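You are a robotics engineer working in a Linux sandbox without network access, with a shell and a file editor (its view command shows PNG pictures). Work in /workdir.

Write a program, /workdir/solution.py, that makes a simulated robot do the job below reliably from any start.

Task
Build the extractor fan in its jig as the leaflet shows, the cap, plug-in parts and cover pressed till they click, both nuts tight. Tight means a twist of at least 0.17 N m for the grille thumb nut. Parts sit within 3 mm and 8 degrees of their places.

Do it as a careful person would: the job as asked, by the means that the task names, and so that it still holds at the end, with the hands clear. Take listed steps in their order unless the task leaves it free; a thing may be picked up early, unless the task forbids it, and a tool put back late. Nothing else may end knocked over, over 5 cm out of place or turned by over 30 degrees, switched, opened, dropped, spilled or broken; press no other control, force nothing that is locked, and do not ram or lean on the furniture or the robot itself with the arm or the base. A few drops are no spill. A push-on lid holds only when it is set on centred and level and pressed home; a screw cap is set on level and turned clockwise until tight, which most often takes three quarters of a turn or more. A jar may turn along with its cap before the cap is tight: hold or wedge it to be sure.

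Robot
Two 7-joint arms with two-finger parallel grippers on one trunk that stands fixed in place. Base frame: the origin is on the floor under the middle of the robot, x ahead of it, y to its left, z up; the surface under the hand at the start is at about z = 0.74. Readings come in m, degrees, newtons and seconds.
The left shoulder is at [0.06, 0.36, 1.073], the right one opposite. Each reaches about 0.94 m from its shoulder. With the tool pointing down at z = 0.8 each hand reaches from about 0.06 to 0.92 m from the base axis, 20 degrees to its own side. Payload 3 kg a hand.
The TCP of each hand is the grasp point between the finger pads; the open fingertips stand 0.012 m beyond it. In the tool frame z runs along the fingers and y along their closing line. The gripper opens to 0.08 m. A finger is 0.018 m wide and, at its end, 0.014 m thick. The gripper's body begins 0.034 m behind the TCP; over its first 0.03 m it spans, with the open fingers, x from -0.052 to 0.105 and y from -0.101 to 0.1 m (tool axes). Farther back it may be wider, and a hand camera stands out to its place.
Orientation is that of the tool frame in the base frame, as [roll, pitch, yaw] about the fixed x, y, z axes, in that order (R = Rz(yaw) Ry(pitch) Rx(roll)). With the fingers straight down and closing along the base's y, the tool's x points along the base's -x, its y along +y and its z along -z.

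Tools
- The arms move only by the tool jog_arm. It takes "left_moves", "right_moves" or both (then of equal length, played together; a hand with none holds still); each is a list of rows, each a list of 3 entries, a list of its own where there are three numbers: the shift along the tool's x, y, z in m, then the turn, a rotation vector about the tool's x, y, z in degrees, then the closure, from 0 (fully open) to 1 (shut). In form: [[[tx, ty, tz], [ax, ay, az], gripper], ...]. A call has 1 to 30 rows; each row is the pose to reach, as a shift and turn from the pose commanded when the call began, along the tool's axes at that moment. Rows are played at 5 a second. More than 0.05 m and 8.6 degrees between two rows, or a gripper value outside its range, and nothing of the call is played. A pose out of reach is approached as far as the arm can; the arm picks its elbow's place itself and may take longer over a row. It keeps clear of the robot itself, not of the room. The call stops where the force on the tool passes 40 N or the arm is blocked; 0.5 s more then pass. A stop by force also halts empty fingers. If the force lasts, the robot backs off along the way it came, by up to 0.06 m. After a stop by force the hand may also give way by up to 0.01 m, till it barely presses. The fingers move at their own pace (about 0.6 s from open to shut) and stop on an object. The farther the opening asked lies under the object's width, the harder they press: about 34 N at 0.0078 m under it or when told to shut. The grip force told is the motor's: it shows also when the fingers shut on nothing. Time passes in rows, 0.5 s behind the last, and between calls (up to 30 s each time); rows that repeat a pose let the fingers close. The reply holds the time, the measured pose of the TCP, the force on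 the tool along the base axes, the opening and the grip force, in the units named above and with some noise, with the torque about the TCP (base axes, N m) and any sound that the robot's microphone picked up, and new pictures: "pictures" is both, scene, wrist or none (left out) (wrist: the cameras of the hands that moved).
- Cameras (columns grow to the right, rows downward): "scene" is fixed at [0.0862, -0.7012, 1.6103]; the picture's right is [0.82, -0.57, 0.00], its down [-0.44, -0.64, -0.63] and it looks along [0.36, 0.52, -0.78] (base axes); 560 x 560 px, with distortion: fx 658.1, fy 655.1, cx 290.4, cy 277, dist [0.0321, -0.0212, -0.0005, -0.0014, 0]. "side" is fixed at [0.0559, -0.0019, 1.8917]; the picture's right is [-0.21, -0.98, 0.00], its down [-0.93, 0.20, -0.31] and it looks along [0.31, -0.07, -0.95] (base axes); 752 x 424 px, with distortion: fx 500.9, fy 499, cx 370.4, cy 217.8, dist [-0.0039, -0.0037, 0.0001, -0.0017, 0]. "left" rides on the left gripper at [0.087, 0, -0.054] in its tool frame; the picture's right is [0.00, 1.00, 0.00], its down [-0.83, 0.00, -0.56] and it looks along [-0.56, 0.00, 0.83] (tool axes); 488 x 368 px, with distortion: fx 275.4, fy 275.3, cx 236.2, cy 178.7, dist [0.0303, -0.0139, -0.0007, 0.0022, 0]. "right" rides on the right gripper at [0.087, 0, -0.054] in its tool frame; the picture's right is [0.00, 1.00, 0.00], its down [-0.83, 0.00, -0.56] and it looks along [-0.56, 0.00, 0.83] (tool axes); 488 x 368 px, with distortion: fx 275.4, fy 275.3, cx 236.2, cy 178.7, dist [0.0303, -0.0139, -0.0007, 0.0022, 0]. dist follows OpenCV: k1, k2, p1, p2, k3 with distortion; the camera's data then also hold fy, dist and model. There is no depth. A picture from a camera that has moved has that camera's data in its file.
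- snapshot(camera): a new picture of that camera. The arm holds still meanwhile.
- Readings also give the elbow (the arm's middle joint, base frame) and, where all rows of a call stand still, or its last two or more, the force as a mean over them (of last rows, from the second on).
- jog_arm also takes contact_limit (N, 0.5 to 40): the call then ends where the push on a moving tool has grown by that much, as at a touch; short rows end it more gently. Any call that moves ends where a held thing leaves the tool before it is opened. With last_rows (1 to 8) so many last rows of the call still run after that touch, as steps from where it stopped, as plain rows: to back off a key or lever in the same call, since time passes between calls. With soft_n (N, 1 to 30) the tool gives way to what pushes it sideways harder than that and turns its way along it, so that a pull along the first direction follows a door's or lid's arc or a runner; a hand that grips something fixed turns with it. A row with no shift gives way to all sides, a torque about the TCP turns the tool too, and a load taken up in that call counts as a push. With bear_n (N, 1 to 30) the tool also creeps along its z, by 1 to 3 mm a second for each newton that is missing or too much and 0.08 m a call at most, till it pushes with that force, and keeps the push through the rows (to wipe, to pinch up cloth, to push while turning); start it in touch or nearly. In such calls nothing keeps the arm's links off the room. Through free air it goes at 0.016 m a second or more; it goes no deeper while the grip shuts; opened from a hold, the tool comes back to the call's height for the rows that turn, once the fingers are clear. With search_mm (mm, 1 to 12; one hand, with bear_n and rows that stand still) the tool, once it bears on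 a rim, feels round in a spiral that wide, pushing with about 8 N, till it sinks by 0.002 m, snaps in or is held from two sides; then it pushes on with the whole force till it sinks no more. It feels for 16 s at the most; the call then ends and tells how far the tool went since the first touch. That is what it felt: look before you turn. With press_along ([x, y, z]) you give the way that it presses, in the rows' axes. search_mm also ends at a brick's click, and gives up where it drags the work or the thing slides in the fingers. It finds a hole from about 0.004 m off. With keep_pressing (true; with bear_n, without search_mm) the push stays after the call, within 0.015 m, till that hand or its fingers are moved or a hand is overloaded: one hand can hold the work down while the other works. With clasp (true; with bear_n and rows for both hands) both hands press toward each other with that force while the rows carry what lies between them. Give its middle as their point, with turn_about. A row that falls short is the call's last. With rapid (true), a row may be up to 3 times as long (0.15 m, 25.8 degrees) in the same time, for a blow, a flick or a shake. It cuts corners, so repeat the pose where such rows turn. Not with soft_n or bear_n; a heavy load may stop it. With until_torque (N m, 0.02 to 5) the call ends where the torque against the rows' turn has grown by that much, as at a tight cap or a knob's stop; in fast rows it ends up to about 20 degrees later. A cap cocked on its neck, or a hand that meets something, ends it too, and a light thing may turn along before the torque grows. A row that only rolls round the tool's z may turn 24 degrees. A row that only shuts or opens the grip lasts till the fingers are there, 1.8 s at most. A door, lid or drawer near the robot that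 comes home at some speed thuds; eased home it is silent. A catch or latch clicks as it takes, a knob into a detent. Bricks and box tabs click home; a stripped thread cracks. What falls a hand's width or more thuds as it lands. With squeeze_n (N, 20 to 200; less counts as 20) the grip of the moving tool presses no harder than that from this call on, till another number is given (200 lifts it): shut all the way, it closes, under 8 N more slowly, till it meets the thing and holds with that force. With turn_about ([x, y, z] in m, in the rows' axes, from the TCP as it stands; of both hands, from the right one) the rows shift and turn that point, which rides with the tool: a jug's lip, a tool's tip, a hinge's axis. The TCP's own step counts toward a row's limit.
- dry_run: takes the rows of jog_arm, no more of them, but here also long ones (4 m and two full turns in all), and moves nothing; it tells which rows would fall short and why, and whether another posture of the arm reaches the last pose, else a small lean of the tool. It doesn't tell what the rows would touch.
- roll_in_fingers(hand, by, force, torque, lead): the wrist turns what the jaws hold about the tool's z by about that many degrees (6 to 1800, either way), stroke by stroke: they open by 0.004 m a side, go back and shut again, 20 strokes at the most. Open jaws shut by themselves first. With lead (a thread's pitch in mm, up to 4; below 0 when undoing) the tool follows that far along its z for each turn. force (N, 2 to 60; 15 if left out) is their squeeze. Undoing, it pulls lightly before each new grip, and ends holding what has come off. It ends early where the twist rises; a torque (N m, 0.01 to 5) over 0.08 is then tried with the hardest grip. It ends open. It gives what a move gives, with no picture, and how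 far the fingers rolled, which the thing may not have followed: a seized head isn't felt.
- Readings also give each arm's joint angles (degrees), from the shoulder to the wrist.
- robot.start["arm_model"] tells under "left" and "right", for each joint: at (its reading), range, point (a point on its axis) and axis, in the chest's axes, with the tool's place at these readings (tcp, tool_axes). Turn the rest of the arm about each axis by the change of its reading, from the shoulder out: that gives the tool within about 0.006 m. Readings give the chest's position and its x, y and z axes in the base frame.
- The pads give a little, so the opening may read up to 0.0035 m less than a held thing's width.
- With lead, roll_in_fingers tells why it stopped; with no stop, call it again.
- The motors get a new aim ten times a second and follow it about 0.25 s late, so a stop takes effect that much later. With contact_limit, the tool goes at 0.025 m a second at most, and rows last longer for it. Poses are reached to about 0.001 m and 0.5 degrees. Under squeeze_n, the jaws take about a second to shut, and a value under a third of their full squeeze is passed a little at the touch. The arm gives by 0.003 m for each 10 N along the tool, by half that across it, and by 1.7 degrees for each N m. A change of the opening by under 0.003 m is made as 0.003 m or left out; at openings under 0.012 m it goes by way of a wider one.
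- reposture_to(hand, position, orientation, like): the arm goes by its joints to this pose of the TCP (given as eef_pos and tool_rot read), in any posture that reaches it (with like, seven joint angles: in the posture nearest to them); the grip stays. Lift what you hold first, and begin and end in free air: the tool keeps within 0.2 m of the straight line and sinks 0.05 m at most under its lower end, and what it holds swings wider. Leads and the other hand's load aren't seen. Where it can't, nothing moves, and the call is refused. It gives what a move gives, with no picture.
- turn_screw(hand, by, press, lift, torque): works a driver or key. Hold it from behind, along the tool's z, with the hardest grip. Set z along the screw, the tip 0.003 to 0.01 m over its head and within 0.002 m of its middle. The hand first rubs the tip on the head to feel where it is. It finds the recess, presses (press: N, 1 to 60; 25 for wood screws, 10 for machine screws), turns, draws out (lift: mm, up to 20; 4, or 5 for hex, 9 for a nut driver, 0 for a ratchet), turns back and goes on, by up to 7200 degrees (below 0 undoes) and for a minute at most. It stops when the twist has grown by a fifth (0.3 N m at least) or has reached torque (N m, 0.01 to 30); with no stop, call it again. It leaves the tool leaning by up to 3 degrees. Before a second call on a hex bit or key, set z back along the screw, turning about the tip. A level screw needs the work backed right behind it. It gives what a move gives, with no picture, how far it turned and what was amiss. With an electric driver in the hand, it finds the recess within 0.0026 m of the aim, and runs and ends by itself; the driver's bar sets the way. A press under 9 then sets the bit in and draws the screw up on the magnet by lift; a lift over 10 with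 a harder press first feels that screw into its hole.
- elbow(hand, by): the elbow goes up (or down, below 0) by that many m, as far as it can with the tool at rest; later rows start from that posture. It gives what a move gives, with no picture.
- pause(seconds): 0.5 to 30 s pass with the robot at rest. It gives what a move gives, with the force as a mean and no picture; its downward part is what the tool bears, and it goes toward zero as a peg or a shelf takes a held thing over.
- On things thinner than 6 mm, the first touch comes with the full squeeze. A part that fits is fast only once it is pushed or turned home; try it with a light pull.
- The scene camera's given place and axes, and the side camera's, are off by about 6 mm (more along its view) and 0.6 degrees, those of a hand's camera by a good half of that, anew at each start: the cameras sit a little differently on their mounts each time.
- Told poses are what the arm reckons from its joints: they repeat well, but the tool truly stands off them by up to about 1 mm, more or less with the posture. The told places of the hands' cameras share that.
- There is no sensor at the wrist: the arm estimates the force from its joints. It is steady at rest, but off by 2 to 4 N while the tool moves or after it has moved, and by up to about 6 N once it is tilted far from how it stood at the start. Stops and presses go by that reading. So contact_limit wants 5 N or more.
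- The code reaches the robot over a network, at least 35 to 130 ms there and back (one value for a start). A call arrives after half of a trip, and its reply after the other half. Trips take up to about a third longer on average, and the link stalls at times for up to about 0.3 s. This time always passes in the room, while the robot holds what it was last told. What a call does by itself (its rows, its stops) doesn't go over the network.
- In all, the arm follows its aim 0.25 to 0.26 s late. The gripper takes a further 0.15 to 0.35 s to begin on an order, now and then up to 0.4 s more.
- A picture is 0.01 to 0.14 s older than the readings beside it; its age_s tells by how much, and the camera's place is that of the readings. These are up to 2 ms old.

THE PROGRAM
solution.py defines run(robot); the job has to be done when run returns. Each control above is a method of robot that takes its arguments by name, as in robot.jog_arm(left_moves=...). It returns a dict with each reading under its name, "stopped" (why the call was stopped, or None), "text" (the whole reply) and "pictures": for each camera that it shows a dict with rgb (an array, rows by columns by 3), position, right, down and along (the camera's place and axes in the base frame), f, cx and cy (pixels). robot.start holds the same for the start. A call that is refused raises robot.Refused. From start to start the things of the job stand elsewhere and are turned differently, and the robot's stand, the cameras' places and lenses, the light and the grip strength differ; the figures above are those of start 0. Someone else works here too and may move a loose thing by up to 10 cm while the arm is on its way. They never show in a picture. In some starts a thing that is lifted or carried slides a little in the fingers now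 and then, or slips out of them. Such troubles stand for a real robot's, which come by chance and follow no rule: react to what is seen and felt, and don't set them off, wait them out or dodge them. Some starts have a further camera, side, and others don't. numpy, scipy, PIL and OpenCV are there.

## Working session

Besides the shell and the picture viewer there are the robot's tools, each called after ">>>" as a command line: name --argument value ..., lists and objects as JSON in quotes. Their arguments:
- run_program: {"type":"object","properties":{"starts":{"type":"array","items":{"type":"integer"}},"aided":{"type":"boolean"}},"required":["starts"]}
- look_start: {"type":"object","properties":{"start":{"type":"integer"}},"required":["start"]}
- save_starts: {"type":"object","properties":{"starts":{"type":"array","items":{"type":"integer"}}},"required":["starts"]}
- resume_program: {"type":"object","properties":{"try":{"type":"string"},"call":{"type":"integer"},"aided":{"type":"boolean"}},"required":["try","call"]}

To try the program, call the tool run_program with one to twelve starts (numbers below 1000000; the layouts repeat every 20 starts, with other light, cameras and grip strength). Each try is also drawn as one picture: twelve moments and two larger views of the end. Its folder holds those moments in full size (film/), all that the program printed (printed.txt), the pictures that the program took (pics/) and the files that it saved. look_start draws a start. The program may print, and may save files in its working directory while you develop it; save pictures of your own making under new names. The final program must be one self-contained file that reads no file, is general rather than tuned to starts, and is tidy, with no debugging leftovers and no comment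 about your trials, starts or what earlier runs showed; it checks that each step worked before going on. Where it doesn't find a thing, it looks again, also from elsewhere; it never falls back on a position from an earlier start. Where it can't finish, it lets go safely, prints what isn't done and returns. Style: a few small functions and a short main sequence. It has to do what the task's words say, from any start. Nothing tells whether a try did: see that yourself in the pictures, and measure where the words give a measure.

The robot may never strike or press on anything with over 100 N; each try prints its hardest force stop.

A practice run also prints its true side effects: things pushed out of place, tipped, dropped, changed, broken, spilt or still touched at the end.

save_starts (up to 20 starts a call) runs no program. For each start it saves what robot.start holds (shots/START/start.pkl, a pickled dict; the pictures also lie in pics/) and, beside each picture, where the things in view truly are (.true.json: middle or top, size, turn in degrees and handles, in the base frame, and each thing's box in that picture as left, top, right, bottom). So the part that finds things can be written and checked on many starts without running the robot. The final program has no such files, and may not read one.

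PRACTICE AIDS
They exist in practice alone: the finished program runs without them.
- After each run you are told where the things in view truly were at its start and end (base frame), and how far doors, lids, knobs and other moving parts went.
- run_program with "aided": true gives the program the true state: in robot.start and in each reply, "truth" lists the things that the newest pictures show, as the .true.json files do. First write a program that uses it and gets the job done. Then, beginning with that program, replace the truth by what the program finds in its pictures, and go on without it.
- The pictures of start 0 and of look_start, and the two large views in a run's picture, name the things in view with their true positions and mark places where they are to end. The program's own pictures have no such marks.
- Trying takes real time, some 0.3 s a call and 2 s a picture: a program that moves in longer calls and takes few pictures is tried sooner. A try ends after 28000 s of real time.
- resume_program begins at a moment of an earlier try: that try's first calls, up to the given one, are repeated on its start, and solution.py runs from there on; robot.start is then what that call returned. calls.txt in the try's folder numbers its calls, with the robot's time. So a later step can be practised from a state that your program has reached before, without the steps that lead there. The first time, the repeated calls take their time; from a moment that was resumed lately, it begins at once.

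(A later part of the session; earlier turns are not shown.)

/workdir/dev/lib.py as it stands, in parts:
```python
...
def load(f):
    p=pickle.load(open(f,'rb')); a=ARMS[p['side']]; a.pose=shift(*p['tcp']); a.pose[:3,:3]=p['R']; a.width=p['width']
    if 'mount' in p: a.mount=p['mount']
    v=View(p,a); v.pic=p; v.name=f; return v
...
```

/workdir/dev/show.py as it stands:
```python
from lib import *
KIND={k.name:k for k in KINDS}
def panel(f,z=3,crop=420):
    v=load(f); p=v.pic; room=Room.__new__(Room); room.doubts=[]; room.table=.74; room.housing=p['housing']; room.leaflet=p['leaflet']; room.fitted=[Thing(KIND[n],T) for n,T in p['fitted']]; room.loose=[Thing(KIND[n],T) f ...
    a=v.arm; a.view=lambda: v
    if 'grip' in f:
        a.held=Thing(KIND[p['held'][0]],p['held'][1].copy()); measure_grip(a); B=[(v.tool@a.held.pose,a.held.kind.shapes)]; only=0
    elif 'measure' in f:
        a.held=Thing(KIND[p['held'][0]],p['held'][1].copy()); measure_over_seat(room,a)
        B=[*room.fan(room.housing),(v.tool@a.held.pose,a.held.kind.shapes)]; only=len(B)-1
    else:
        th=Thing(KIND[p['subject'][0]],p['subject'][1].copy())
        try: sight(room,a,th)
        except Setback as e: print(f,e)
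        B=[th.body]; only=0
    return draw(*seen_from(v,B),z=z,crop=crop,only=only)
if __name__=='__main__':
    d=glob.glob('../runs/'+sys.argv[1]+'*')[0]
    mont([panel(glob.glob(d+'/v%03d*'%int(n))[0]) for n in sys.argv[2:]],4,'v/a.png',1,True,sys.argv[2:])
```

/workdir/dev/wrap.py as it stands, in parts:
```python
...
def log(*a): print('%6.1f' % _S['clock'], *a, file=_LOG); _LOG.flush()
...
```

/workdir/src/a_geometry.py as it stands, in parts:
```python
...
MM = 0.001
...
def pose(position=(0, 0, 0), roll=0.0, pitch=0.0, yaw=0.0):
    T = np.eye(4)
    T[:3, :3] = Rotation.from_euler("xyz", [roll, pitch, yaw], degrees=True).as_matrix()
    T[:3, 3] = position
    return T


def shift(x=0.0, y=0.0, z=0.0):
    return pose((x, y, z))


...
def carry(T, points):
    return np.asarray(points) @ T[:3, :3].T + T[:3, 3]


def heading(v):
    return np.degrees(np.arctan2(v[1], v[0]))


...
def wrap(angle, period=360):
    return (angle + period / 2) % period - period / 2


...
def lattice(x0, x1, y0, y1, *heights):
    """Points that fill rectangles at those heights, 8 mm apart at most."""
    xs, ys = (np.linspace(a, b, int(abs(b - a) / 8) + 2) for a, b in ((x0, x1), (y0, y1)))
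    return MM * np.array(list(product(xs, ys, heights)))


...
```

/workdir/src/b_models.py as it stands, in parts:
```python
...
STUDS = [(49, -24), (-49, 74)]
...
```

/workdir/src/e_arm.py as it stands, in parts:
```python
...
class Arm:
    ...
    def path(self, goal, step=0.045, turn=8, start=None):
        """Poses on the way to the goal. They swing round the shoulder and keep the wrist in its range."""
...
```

View /workdir/dev/v/a.png

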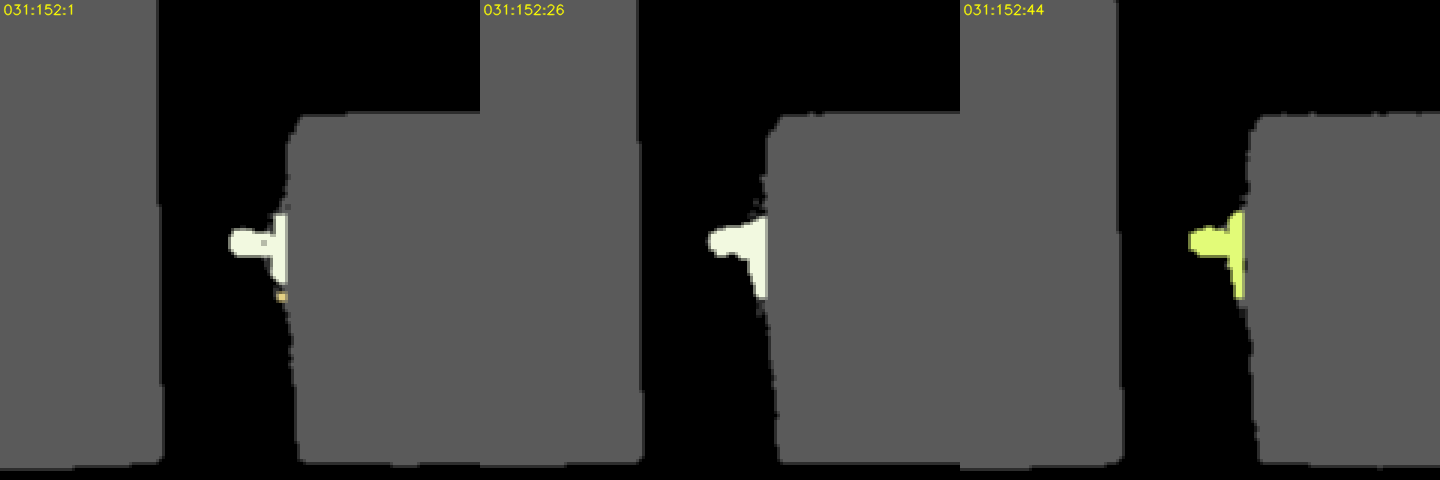

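```bash
cd /workdir && grep -E "STOCK" runs/031_start149/log.txt | sed -E "s/^ *([0-9.]+) STOCK ([0-9]+) clutter (\[[^(]*\]) .*(\('capacitor[^)]*\)).*/\1 \2 \3 \4/" | cut -c1-200; grep -E "STOCK" runs/031_start149/log.txt | sed -E "s/^ *([0-9.]+) .*(\('damp[^)]*\)).*/\1 \2/" | cut -c1-100 | head -7; awk '$1>807 && $1<821' runs/031_start149/log.txt | cut -c1-260
```

```text
131.8 13 [] ('capacitor', 0.57, -0.193, 1)
266.2 12 [] ('capacitor', 0.57, -0.192, 1)
502.8 10 [] ('capacitor', 0.57, -0.192, 1)
639.5 10 [] ('capacitor', 0.569, -0.193, 1)
773.0 10 [] ('capacitor', 0.539, -0.178, 1)
881.7 10 [] ('capacitor', 0.542, -0.179, 0)
1274.8 7 [] ('capacitor', 0.542, -0.178, 0)
1342.7 7 [] ('capacitor', 0.54, -0.18, 1)
1428.0 7 [] ('capacitor', 0.54, -0.179, 1)
1510.9 7 [] ('capacitor', 0.541, -0.179, 1)
1598.3 7 [] ('capacitor', 0.542, -0.179, 0)
1668.5 7 [] ('capacitor', 0.54, -0.179, 1)
1754.7 7 [] ('capacitor', 0.542, -0.177, 0)
1826.3 7 [] ('capacitor', 0.542, -0.178, 0)
1900.2 7 [] ('capacitor', 0.539, -0.179, 1)
131.8 ('damp sensor', 0.712, -0.317, 0)
266.2 ('damp sensor', 0.712, -0.318, 0)
502.8 ('damp sensor', 0.651, -0.397, 0)
639.5 ('damp sensor', 0.585, -0.245, 0)
773.0 ('damp sensor', 0.573, -0.207, 0)
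881.7 ('damp sensor', 0.672, 0.229, 0)
1274.8 STOCK 7 clutter [] [('grille', 0.524, 0.315, 1), ('wiring cover', 0.515, -0.268, 1), ('thumb 
 807.4    . l follow<route<approach        [675.6 235.3 801.6] [-179.8, 30.0, 60.0] w25.2 F [-1.2, -0.4, 0.2] miss [-0.  -0.2  0.1] q [  25   46  -24   94   49   68 -144] 
 808.1    . l stay<view<sight              [675.5 235.1 801.4] [-179.8, 29.9, 60.1] w25.2 F [-1.2, -0.5, 0.4] miss [-0.1 -0.3 -0.1] q [  25   46  -24   94   49   67 -144] 
 808.1 SIGHT v106 damp sensor like 0.04 n 13 hits [1. 1.] up -0 moved [0.13 0.6 ] err [-0.7 -0.8  0. ] yaw -120.0 tilt 90
 808.1 LETTER v106 damp sensor up -0 0.255
 808.1 PLAN fetch 2 left [666.8  220.43 756.5 ] twist 118 pitch -30 ease 1.00 bonus 0.00 
 814.1    . l follow<route<approach        [669.1 225.3 801.3] [-179.8, 0.0, -174.5] w25.2 F [-0.3, 0.4, 1.2] miss [-0.4  0.3 -0.2] q [ 61  55 -53 106  57  51 -16] 
 816.9    . l follow<route<approach        [667.  221.1 802. ] [-179.8, 30.2, -119.7] w25.2 F [0.1, 1.0, -1.0] miss [0.2 0.7 0.5] q [ 81  74 -66 110  55  40  54] 
 817.7    . l stay<view<sight              [666.8 221.  801.6] [-179.9, 30.1, -119.7] w25.2 F [-0.1, 1.8, -0.1] miss [-0.   0.4 -0. ] q [ 81  74 -66 110  56  40  54] 
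 817.7 SIGHT v107 damp sensor like 0.86 n 1 hits [0.75 1.  ] up 0 moved [0.51 0.84] err [-0.2  0.1  0. ] yaw -120.0 tilt 90
 817.7 LETTER v107 damp sensor up 0 4.253
 818.6    . l follow<go<take               [666.9 221.9 781.3] [-179.8, 30.1, -119.6] w25.2 F [0.3, 0.3, 1.0] miss [-0.4  0.6 -0.2] q [ 80  76 -64 109  56  39  54] the left forearm leant on something, up to 9 N
 819.8    . l feel<take<fetch              [668.3 224.  779.7] [-179.2, 30.0, -118.9] w25.2 F [2.1, 3.3, 0.3] miss [ 1.   2.7 23.2] q [ 80  76 -64 109  57  39  54] the left forearm leant on something, up to 45 N | hardest press of base, trunk or arm so far: 44
 819.8 SETBACK Setback the hand met something on its way to the damp sensor
 820.6    . l follow<go<route              [669.3 222.5 800.2] [-179.2, 30.0, -119.0] w25.2 F [-0.1, 0.3, 0.3] miss [ 1.  -1.5 -0. ] q [ 80  74 -65 110  56  40  54] the left forearm leant on something, up to 15 N | hardest press of base, trunk or arm so far: 4
```

```bash
cd /workdir/dev && cat d32.py d17.py crop.py; OMP_NUM_THREADS=1 python d32.py 031:149:104 031:149:106 031:149:107 031:149:171 031:149:184 031:149:197
```

```text
from show import *
A=[a.split(':') for a in sys.argv[1:]]
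mont([panel(glob.glob('../runs/%s*%s/v%03d*'%(a[0],a[1],int(a[2])))[0],z=2,crop=None) for a in A],2,'v/a.png',1,True,[':'.join(a[1:]) for a in A])
from show import *
A=[a.split(':') for a in sys.argv[1:]]
mont([panel(glob.glob('../runs/%s*%s/v%03d*'%(a[0],a[1],int(a[2])))[0],z=4,crop=400) for a in A],4,'v/a.png',1,True,[':'.join(a[1:]) for a in A])
from show import *
def crop(run,n,size=110,z=3):
    v=load(glob.glob('../runs/%s/v%03d*'%(run,int(n)))[0]); p=v.pic
    n,T=p['subject'] if 'sight' in v.name else (p['held'][0],v.tool@p['held'][1])
    c=v.pixels(Thing(KIND[n],T).middle)
    return cv2.resize(cv2.getRectSubPix((255*(p['rgb']/255.)**.7).astype('u1'),(size,size),tuple(map(float,c))),None,fx=z,fy=z,interpolation=cv2.INTER_CUBIC)
if __name__=='__main__':
    size=int(sys.argv[1]); A=[a.split(':') for a in sys.argv[2:]]
    mont([crop(glob.glob('../runs/%s*%s'%(a[0],a[1]))[0][8:],a[2],size,300/size) for a in A],6,'v/a.png',1,True,[':'.join(a[1:]) for a in A])
../runs/031_start149/v171_sight.pkl the capacitor is not where it was
```

View /workdir/dev/v/a.png

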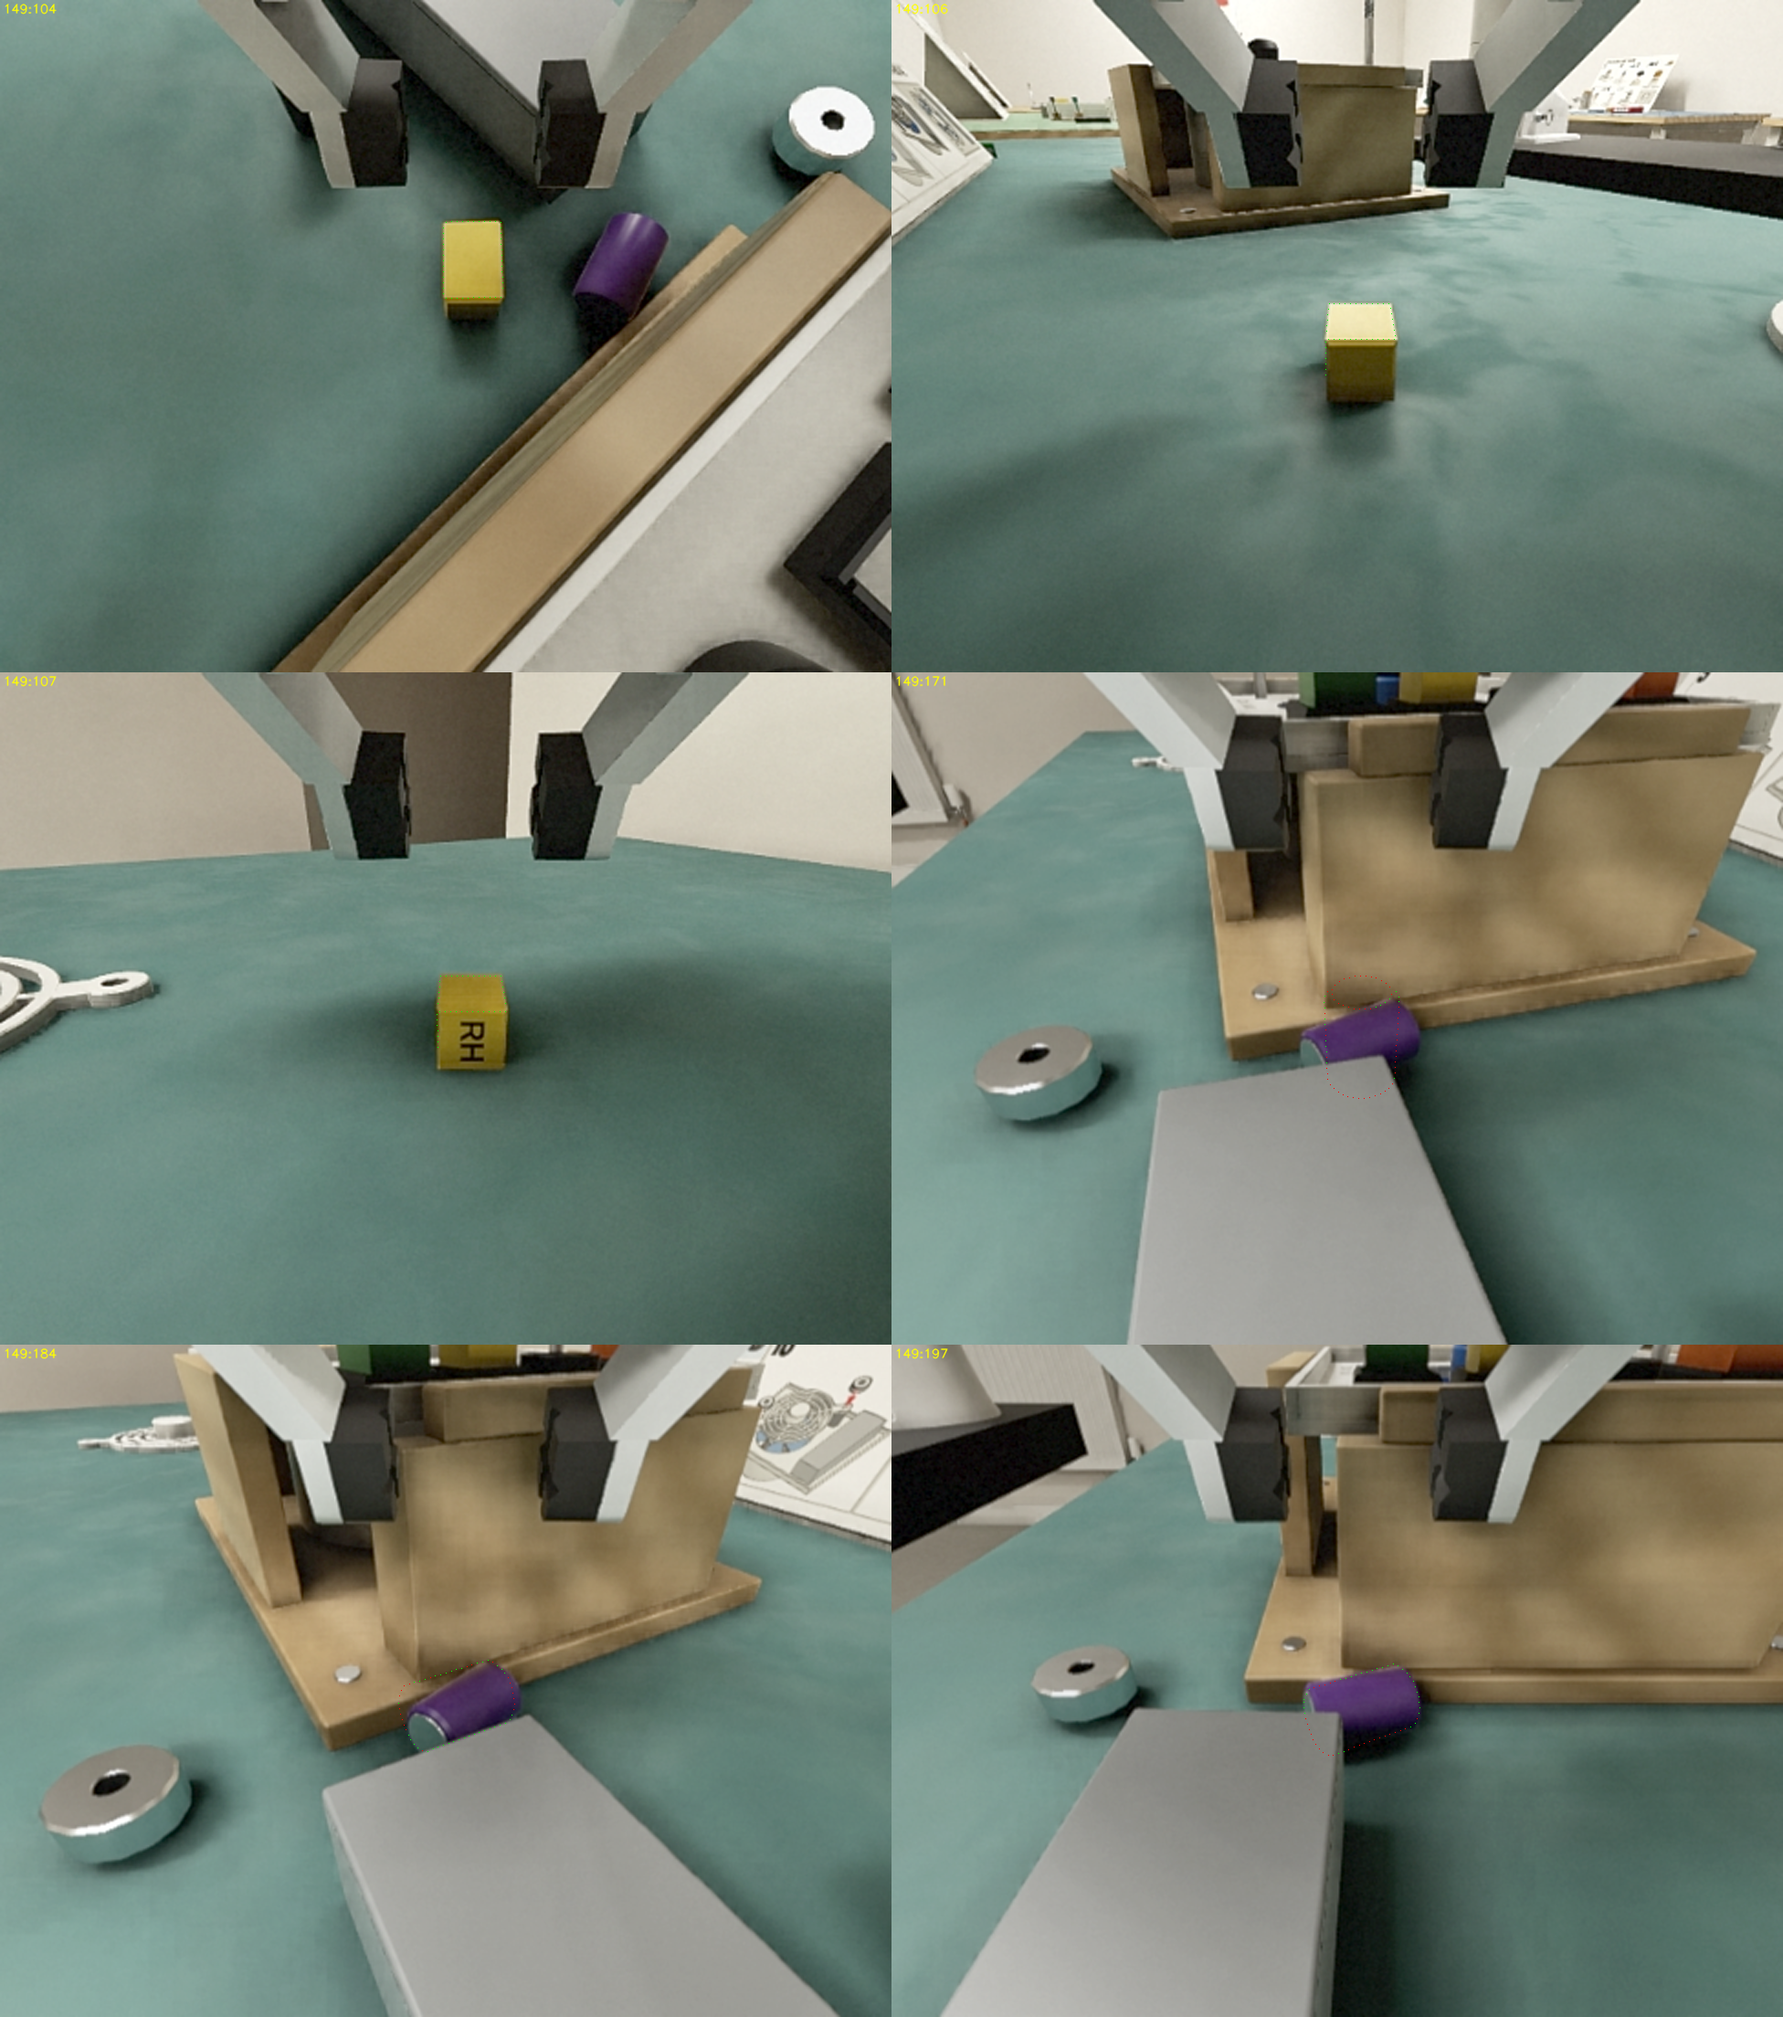

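```bash
cd /workdir && grep -c "leant on" runs/0{26,27,28,29,30,31}_start*/log.txt 2>/dev/null | grep -v ":0"; grep -h "leant on" runs/0{26,27,28,29,30,31}_start*/log.txt 2>/dev/null | cut -c1-230 | head -20; python - <<'E'
import pickle,pprint,numpy as np
s=pickle.load(open('shots/0/start.pkl','rb'))
pprint.pprint(s['arm_model']['left'],width=200)
print([k for k in s])
E
```

```text
runs/031_start149/log.txt:3
 818.6    . l follow<go<take               [666.9 221.9 781.3] [-179.8, 30.1, -119.6] w25.2 F [0.3, 0.3, 1.0] miss [-0.4  0.6 -0.2] q [ 80  76 -64 109  56  39  54] the left forearm leant on something, up to 9 N
 819.8    . l feel<take<fetch              [668.3 224.  779.7] [-179.2, 30.0, -118.9] w25.2 F [2.1, 3.3, 0.3] miss [ 1.   2.7 23.2] q [ 80  76 -64 109  57  39  54] the left forearm leant on something, up to 45 N | hardest press of
 820.6    . l follow<go<route              [669.3 222.5 800.2] [-179.2, 30.0, -119.0] w25.2 F [-0.1, 0.3, 0.3] miss [ 1.  -1.5 -0. ] q [ 80  74 -65 110  56  40  54] the left forearm leant on something, up to 15 N | hardest press o
{'at': [18.37, 1.85, 5.37, 108.86, -0.19, 69.3, 23.81],
 'axis': [[0.0, 0.0, -1.0], [0.3151, 0.949, 0.0], [-0.0307, 0.0102, -0.9995], [0.4026, 0.9154, -0.003], [-0.8558, 0.3776, 0.3535], [0.4037, 0.9149, 0.0001], [-0.0001, -0.0001, 1.0]],
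 'point': [[0.06, 0.36, 0.0], [0.06, 0.36, 0.0], [0.0697, 0.3568, 0.3158], [0.1452, 0.3236, 0.3132], [0.5006, 0.1671, 0.2546], [0.5006, 0.1671, 0.2546], [0.5811, 0.1315, 0.1476]],
 'range': [[-164.0, 164.0], [-99.0, 99.0], [-164.0, 164.0], [6.0, 174.0], [-164.0, 164.0], [-33.0, 179.0], [-209.0, 119.0]],
 'slides': [False, False, False, False, False, False, False],
 'tcp': [0.5811, 0.1316, 0.0476],
 'tool_axes': [[-1.0, 0.0, -0.0001], [0.0, 1.0, 0.0001], [0.0001, 0.0001, -1.0]]}
['stopped', 'text', 'clock', 'left_eef_pos', 'left_tool_rot', 'left_ft_force', 'left_torque', 'left_width', 'left_finger_force', 'left_joint angles', 'left_elbow', 'right_eef_pos', 'right_tool_rot', 'right_ft_force', 'right_torque', 'right_width', 'right_finger_force', 'right_joint angles', 'right_elbow', 'chest position', 'chest axes', 'pictures', 'arm_model']
```

```bash
cd /workdir && cat > dev/d36.py <<'E'
# elbow/forearm clearances over logs
import pickle,re,glob,sys,numpy as np
from scipy.spatial.transform import Rotation as R
s=pickle.load(open('shots/0/start.pkl','rb'))
def fk(side,q):
    m=s['arm_model'][side]; T=np.eye(4); out=[]
    for k in range(7):
        p=np.array(m['point'][k]); out.append(T[:3,:3]@p+T[:3,3])
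        A=np.eye(4); A[:3,:3]=R.from_rotvec(np.array(m['axis'][k])*(q[k]-m['at'][k]),degrees=True).as_matrix(); A[:3,3]=p-A[:3,:3]@p; T=T@A
    out.append(T[:3,:3]@m['tcp']+T[:3,3])
    return np.array(out)+s['chest position']
if __name__=='__main__':
  np.set_printoptions(precision=3,suppress=True,linewidth=200)
  print(fk('left',[80,76,-64,109,57,39,54]))
  for r in sys.argv[1:]:
    for d in sorted(glob.glob('runs/%s_start*'%r)):
        rows=[]
        for l in open(d+'/log.txt'):
            m=re.match(r' *([\d.]+) +\. ([lr]) (\S+) +\[([^\]]*)\] \[([^\]]*)\].* q \[([^\]]*)\]',l)
            if m:
                q=np.array(m[6].split(),float); P=fk({'l':'left','r':'right'}[m[2]],q); tcp=np.array(m[4].split(),float)/1e3
                P+=tcp-P[-1]
                rows.append((P[3,2],P[4,2],float(m[1]),m[2],m[3],q))
        a=min(rows,key=lambda r:r[0]); b=min(rows,key=lambda r:r[1])
        print(d[5:],'elbow %.3f t%.0f %s %s'%(a[0],a[2],a[3],a[5].astype(int)),'wrist %.3f'%b[1], 'n<1.1',sum(r[0]<1.1 for r in rows))
E
python dev/d36.py 030 031
```

```text
[[0.06  0.36  1.073]
 [0.06  0.36  1.073]
 [0.114 0.058 1.149]
 [0.188 0.062 1.114]
 [0.533 0.127 0.937]
 [0.533 0.127 0.937]
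 [0.644 0.177 0.871]
 [0.67  0.22  0.785]]
030_start136 elbow 1.118 t135 r [ 30  68 -16  56  23  78  12] wrist 0.936 n<1.1 0
030_start137 elbow 1.171 t182 r [ 45  59  20  76 -22  49 -50] wrist 0.943 n<1.1 0
030_start138 elbow 1.136 t476 l [ 26  65  29  81  -4  18 -52] wrist 0.906 n<1.1 0
030_start139 elbow 1.175 t383 l [ 52  57   8  84  41  24 -85] wrist 0.932 n<1.1 0
030_start140 elbow 1.141 t171 r [68 63 -4 64  4 53 64] wrist 0.894 n<1.1 0
030_start141 elbow 1.129 t599 l [  31   64   -3   59    3   56 -115] wrist 0.893 n<1.1 0
030_start142 elbow 1.094 t446 l [  27   77   56   72  -34   73 -115] wrist 0.891 n<1.1 3
030_start143 elbow 1.109 t555 l [ 50  78 -64 112  53  52  81] wrist 0.922 n<1.1 0
030_start144 elbow 1.148 t522 r [ 42  64 -33  81  -1  38  89] wrist 0.934 n<1.1 0
030_start145 elbow 1.128 t256 l [ 35  69  38  69 -10  38 -66] wrist 0.848 n<1.1 0
030_start146 elbow 1.149 t603 l [  20   62    9   67  -10   52 -150] wrist 0.954 n<1.1 0
030_start147 elbow 1.096 t186 r [ 62  70  12  51 -13  59  28] wrist 0.895 n<1.1 3
031_start148 elbow 1.129 t513 r [ 88  73 -60 141 -14 -19 -76] wrist 0.911 n<1.1 0
031_start149 elbow 1.085 t792 l [ 74  76 -41  56  24  61 -86] wrist 0.906 n<1.1 3
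031_start150 elbow 1.151 t891 r [10 62 13 68  5 76 32] wrist 0.947 n<1.1 0
031_start151 elbow 1.162 t913 l [ 57  61  13  70 -15  51 -47] wrist 0.896 n<1.1 0
031_start152 elbow 1.240 t249 r [ 38  45  14  95 -14  42  -1] wrist 0.976 n<1.1 0
031_start153 elbow 1.094 t704 l [69 72  4 48 -5 60 43] wrist 0.902 n<1.1 3
031_start154 elbow 1.138 t367 l [ 34  66 -15  62  31  71  34] wrist 0.850 n<1.1 0
031_start155 elbow 1.147 t615 l [ 75  62 -25  75   2  46 -88] wrist 0.931 n<1.1 0
031_start156 elbow 1.124 t131 r [ 31  68 -17  57  23  77  12] wrist 0.890 n<1.1 0
031_start157 elbow 1.175 t185 r [ 48  58  14  76 -17  48  38] wrist 0.945 n<1.1 0
031_start158 elbow 1.125 t288 r [ 95  74 -62 143 -22 -16 -66] wrist 0.920 n<1.1 0
031_start159 elbow 1.097 t574 r [ 76  80 -66 129 -33 -24 -62] wrist 0.926 n<1.1 2
```

```bash
cd /workdir && cat > dev/d37.py <<'E'
# true wrist geometry vs approximation, and clearance to studs / jig
import sys; sys.path.insert(0,'dev')
exec(open('dev/d36.py').read().split("if __name__")[0])
for f in ('src/a_geometry.py','src/b_models.py'): exec(open(f).read())
np.set_printoptions(precision=3,suppress=True,linewidth=200)
res=[];dev=[]
for r in sys.argv[1:]:
  for d in sorted(glob.glob('runs/%s_start*'%r)):
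    F=sorted(glob.glob(d+'/v025*'))
    if not F: continue
    H=pickle.load(open(F[0],'rb'))['housing']
    obst=carry(H,np.r_[np.array([(x,y,50) for x,y in STUDS])*MM,lattice(-72,72,-100,100,7),lattice(-51,51,-114,114,7),lattice(-85,85,-46,46,7)])
    for l in open(d+'/log.txt'):
        m=re.match(r' *([\d.]+) +\. ([lr]) (\S+) +\[([^\]]*)\] \[([^\]]*)\].* q \[([^\]]*)\]',l)
        if not m: continue
        side={'l':'left','r':'right'}[m[2]]; q=np.array(m[6].split(),float); tcp=np.array(m[4].split(),float)/1e3
        if tcp[2]>0.86: continue
        P=fk(side,q); P+=tcp-P[-1]; T=pose(tcp,*eval(m[5])); W=P[4]
        w=carry(inv(T),W); a=heading(w); b=heading(carry(inv(T),[0.06,0.36*(1 if side=='left' else -1),1.073]))
        dev.append(abs(wrap(a-b)))
        L=carry(inv(T@pose((0,0,w[2]),yaw=a)@shift(x=0.088)),obst)
        for sg in (1,-1):
            t=np.clip(L[:,1]*sg,0,0.08); dist=norm(L-np.outer(t*sg,[0,1,0]),axis=1); k=dist.argmin()
            res.append((dist[k],d[5:],float(m[1]),m[2],sg,L[k],wrap(a-b),k,'leant' in l))
print('dev pct',np.percentile(dev,[50,90,99,100]))
res.sort(key=lambda r:r[0]); seen=set()
for r in res:
    key=(r[1],round(r[2]/20),r[4])
    if key in seen: continue
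    seen.add(key); print('%.3f %s t%.1f %s %d %s dev %.0f k%d %s'%r)
    if len(seen)>22: break
E
python dev/d37.py 027 028 029 030 031; python dev/d33.py 027 029 030 031 | cut -c1-200 | head -50
```

```text
dev pct [  8.15   29.159  73.515 121.434]
0.050 027_start120 t673.4 r -1 [ 0.003 -0.104  0.044] dev 7 k1 False
0.051 031_start149 t818.6 l -1 [ 0.011 -0.125  0.019] dev -35 k1 True
0.055 028_start134 t183.8 l -1 [-0.025 -0.116  0.032] dev 10 k405 False
0.055 030_start138 t475.6 l 1 [0.017 0.105 0.047] dev 3 k409 False
0.057 028_start129 t175.3 r 1 [0.017 0.113 0.043] dev 26 k542 False
0.058 028_start134 t145.2 l -1 [-0.016 -0.072  0.056] dev 9 k0 False
0.059 028_start134 t169.3 l -1 [ 0.013 -0.107  0.051] dev -24 k840 False
0.060 031_start154 t274.3 l -1 [-0.023 -0.079  0.056] dev 15 k0 False
0.062 031_start158 t470.4 r 1 [-0.025  0.128  0.03 ] dev -9 k932 False
0.062 031_start154 t770.8 l 1 [0.001 0.124 0.044] dev -24 k2 False
0.064 028_start134 t353.1 l 1 [0.032 0.088 0.055] dev 17 k218 False
0.065 030_start143 t374.9 l 1 [0.012 0.11  0.056] dev 21 k845 False
0.065 030_start140 t450.1 r -1 [ 0.025 -0.098  0.058] dev -33 k1 False
0.066 030_start141 t482.4 r 1 [0.016 0.134 0.034] dev 25 k542 False
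0.067 027_start123 t1714.8 l -1 [ 0.003 -0.04   0.067] dev 19 k0 False
0.071 028_start131 t351.3 l 1 [0.033 0.119 0.049] dev 7 k0 False
0.073 027_start122 t523.4 r 1 [-0.055  0.082  0.048] dev -27 k0 False
0.076 031_start158 t467.5 r 1 [-0.029  0.137  0.041] dev -8 k932 False
0.078 027_start123 t1714.8 l 1 [ 0.003 -0.04   0.067] dev 19 k0 False
0.080 027_start120 t581.7 l -1 [ 0.032 -0.121  0.061] dev -26 k631 False
0.082 030_start140 t386.9 r 1 [-0.003  0.04   0.082] dev -17 k0 False
0.082 030_start140 t306.2 l -1 [ 0.036 -0.118  0.063] dev -27 k631 False
0.082 028_start134 t353.1 l -1 [0.059 0.035 0.046] dev 17 k2 False
027 124 damp sensor    follow<route<set_down      t+4.9 at [ 692. -333.  812.] from grip 14 pitch 0 landed 55 mm off
027 124 damp sensor    follow<route<set_down      t+3.8 at [ 646. -340.  812.] from grip 2 pitch 0 landed 73 mm off
027 124 spacer         follow<route<set_in        t+3.1 at [634. -53. 917.] from grip 128 pitch 0 landed 36 mm off
030 139 damp sensor    follow<route<set_down      t+7.7 at [510. 280. 894.] from grip 575 pitch -14 landed -1000 mm off
030 143 terminal block follow<route<set_down      t+9.6 at [633. 521. 852.] from grip 598 pitch -20 landed 69 mm off
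030 143 grille         follow<go<route            t+1.4 at [531. 387. 888.] from grip 1 pitch 0 landed 1 mm off
030 147 timer module   follow<route<set_down      t+4.4 at [321. 114. 811.] from grip 69 pitch -0 landed 51 mm off
030 147 timer module   follow<route<set_down      t+6.4 at [322. 148. 811.] from grip 81 pitch 0 landed 54 mm off
030 147 capacitor      follow<route<set_in        t+7.5 at [486. -89. 884.] from grip 311 pitch 0 landed 72 mm off
031 149 impeller       follow<go<route            t+1.5 at [452. 118. 912.] from grip 1 pitch 0 landed 25 mm off
031 149 damp sensor    follow<go<route            t+1.5 at [ 655. -399.  811.] from grip 0 pitch 30 landed 4 mm off
031 149 damp sensor    follow<route<set_in        t+3.5 at [ 579. -120.  866.] from grip 284 pitch 0 landed 125 mm off
031 149 damp sensor    follow<route<set_in        t+3.7 at [ 579. -119.  866.] from grip 330 pitch 0 landed 89 mm off
031 151 damp sensor    follow<route<set_down      t+4.4 at [ 518. -352.  862.] from grip 212 pitch 0 landed 73 mm off
031 159 motor          follow<go<route            t+1.3 at [685. 223. 895.] from grip 1 pitch 0 landed 4 mm off
motor           32 yaw change [-1. -0.  0.  0.  1.] tilt max [0. 0. 0.] hits [0.49 0.55 0.64]
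impeller        32 yaw change [-6. -0.  0.  0.  2.] tilt max [0. 0. 0.] hits [0.53 0.63 0.78]
shaft cap       32 yaw change [-45.  -1.   0.   1.   3.] tilt max [ 90.  90. 180.] hits [0.3 0.5 0.6]
damp sensor     30 yaw change [-1. -0.  0.  1.  1.] tilt max [0. 0. 1.] hits [0.44 0.67 0.89]
timer module    31 yaw change [-1. -0.  0.  0.  1.] tilt max [0. 0. 0.] hits [0.37 0.67 0.91]
terminal block  30 yaw change [-0. -0.  0.  1.  1.] tilt max [0. 0. 0.] hits [0.52 0.57 0.9 ]
capacitor       27 yaw change [-0. -0.  0.  1.  2.] tilt max [1. 1. 1.] hits [0.65 0.72 0.8 ]
wiring cover    29 yaw change [-1. -0.  0.  1.  1.] tilt max [0. 0. 0.] hits [0.46 0.5  0.76]
spacer          58 yaw change [-17.  -0.   0.   1.   1.] tilt max [  1.   1. 180.] hits [0.32 0.67 0.95]
grille          29 yaw change [-4. -0. -0.  1.  1.] tilt max [0. 0. 0.] hits [0.28 0.54 0.71]
thumb nut       58 yaw change [-1. -0.  0.  1. 12.] tilt max [0. 0. 2.] hits [0.46 0.7  0.86]
```

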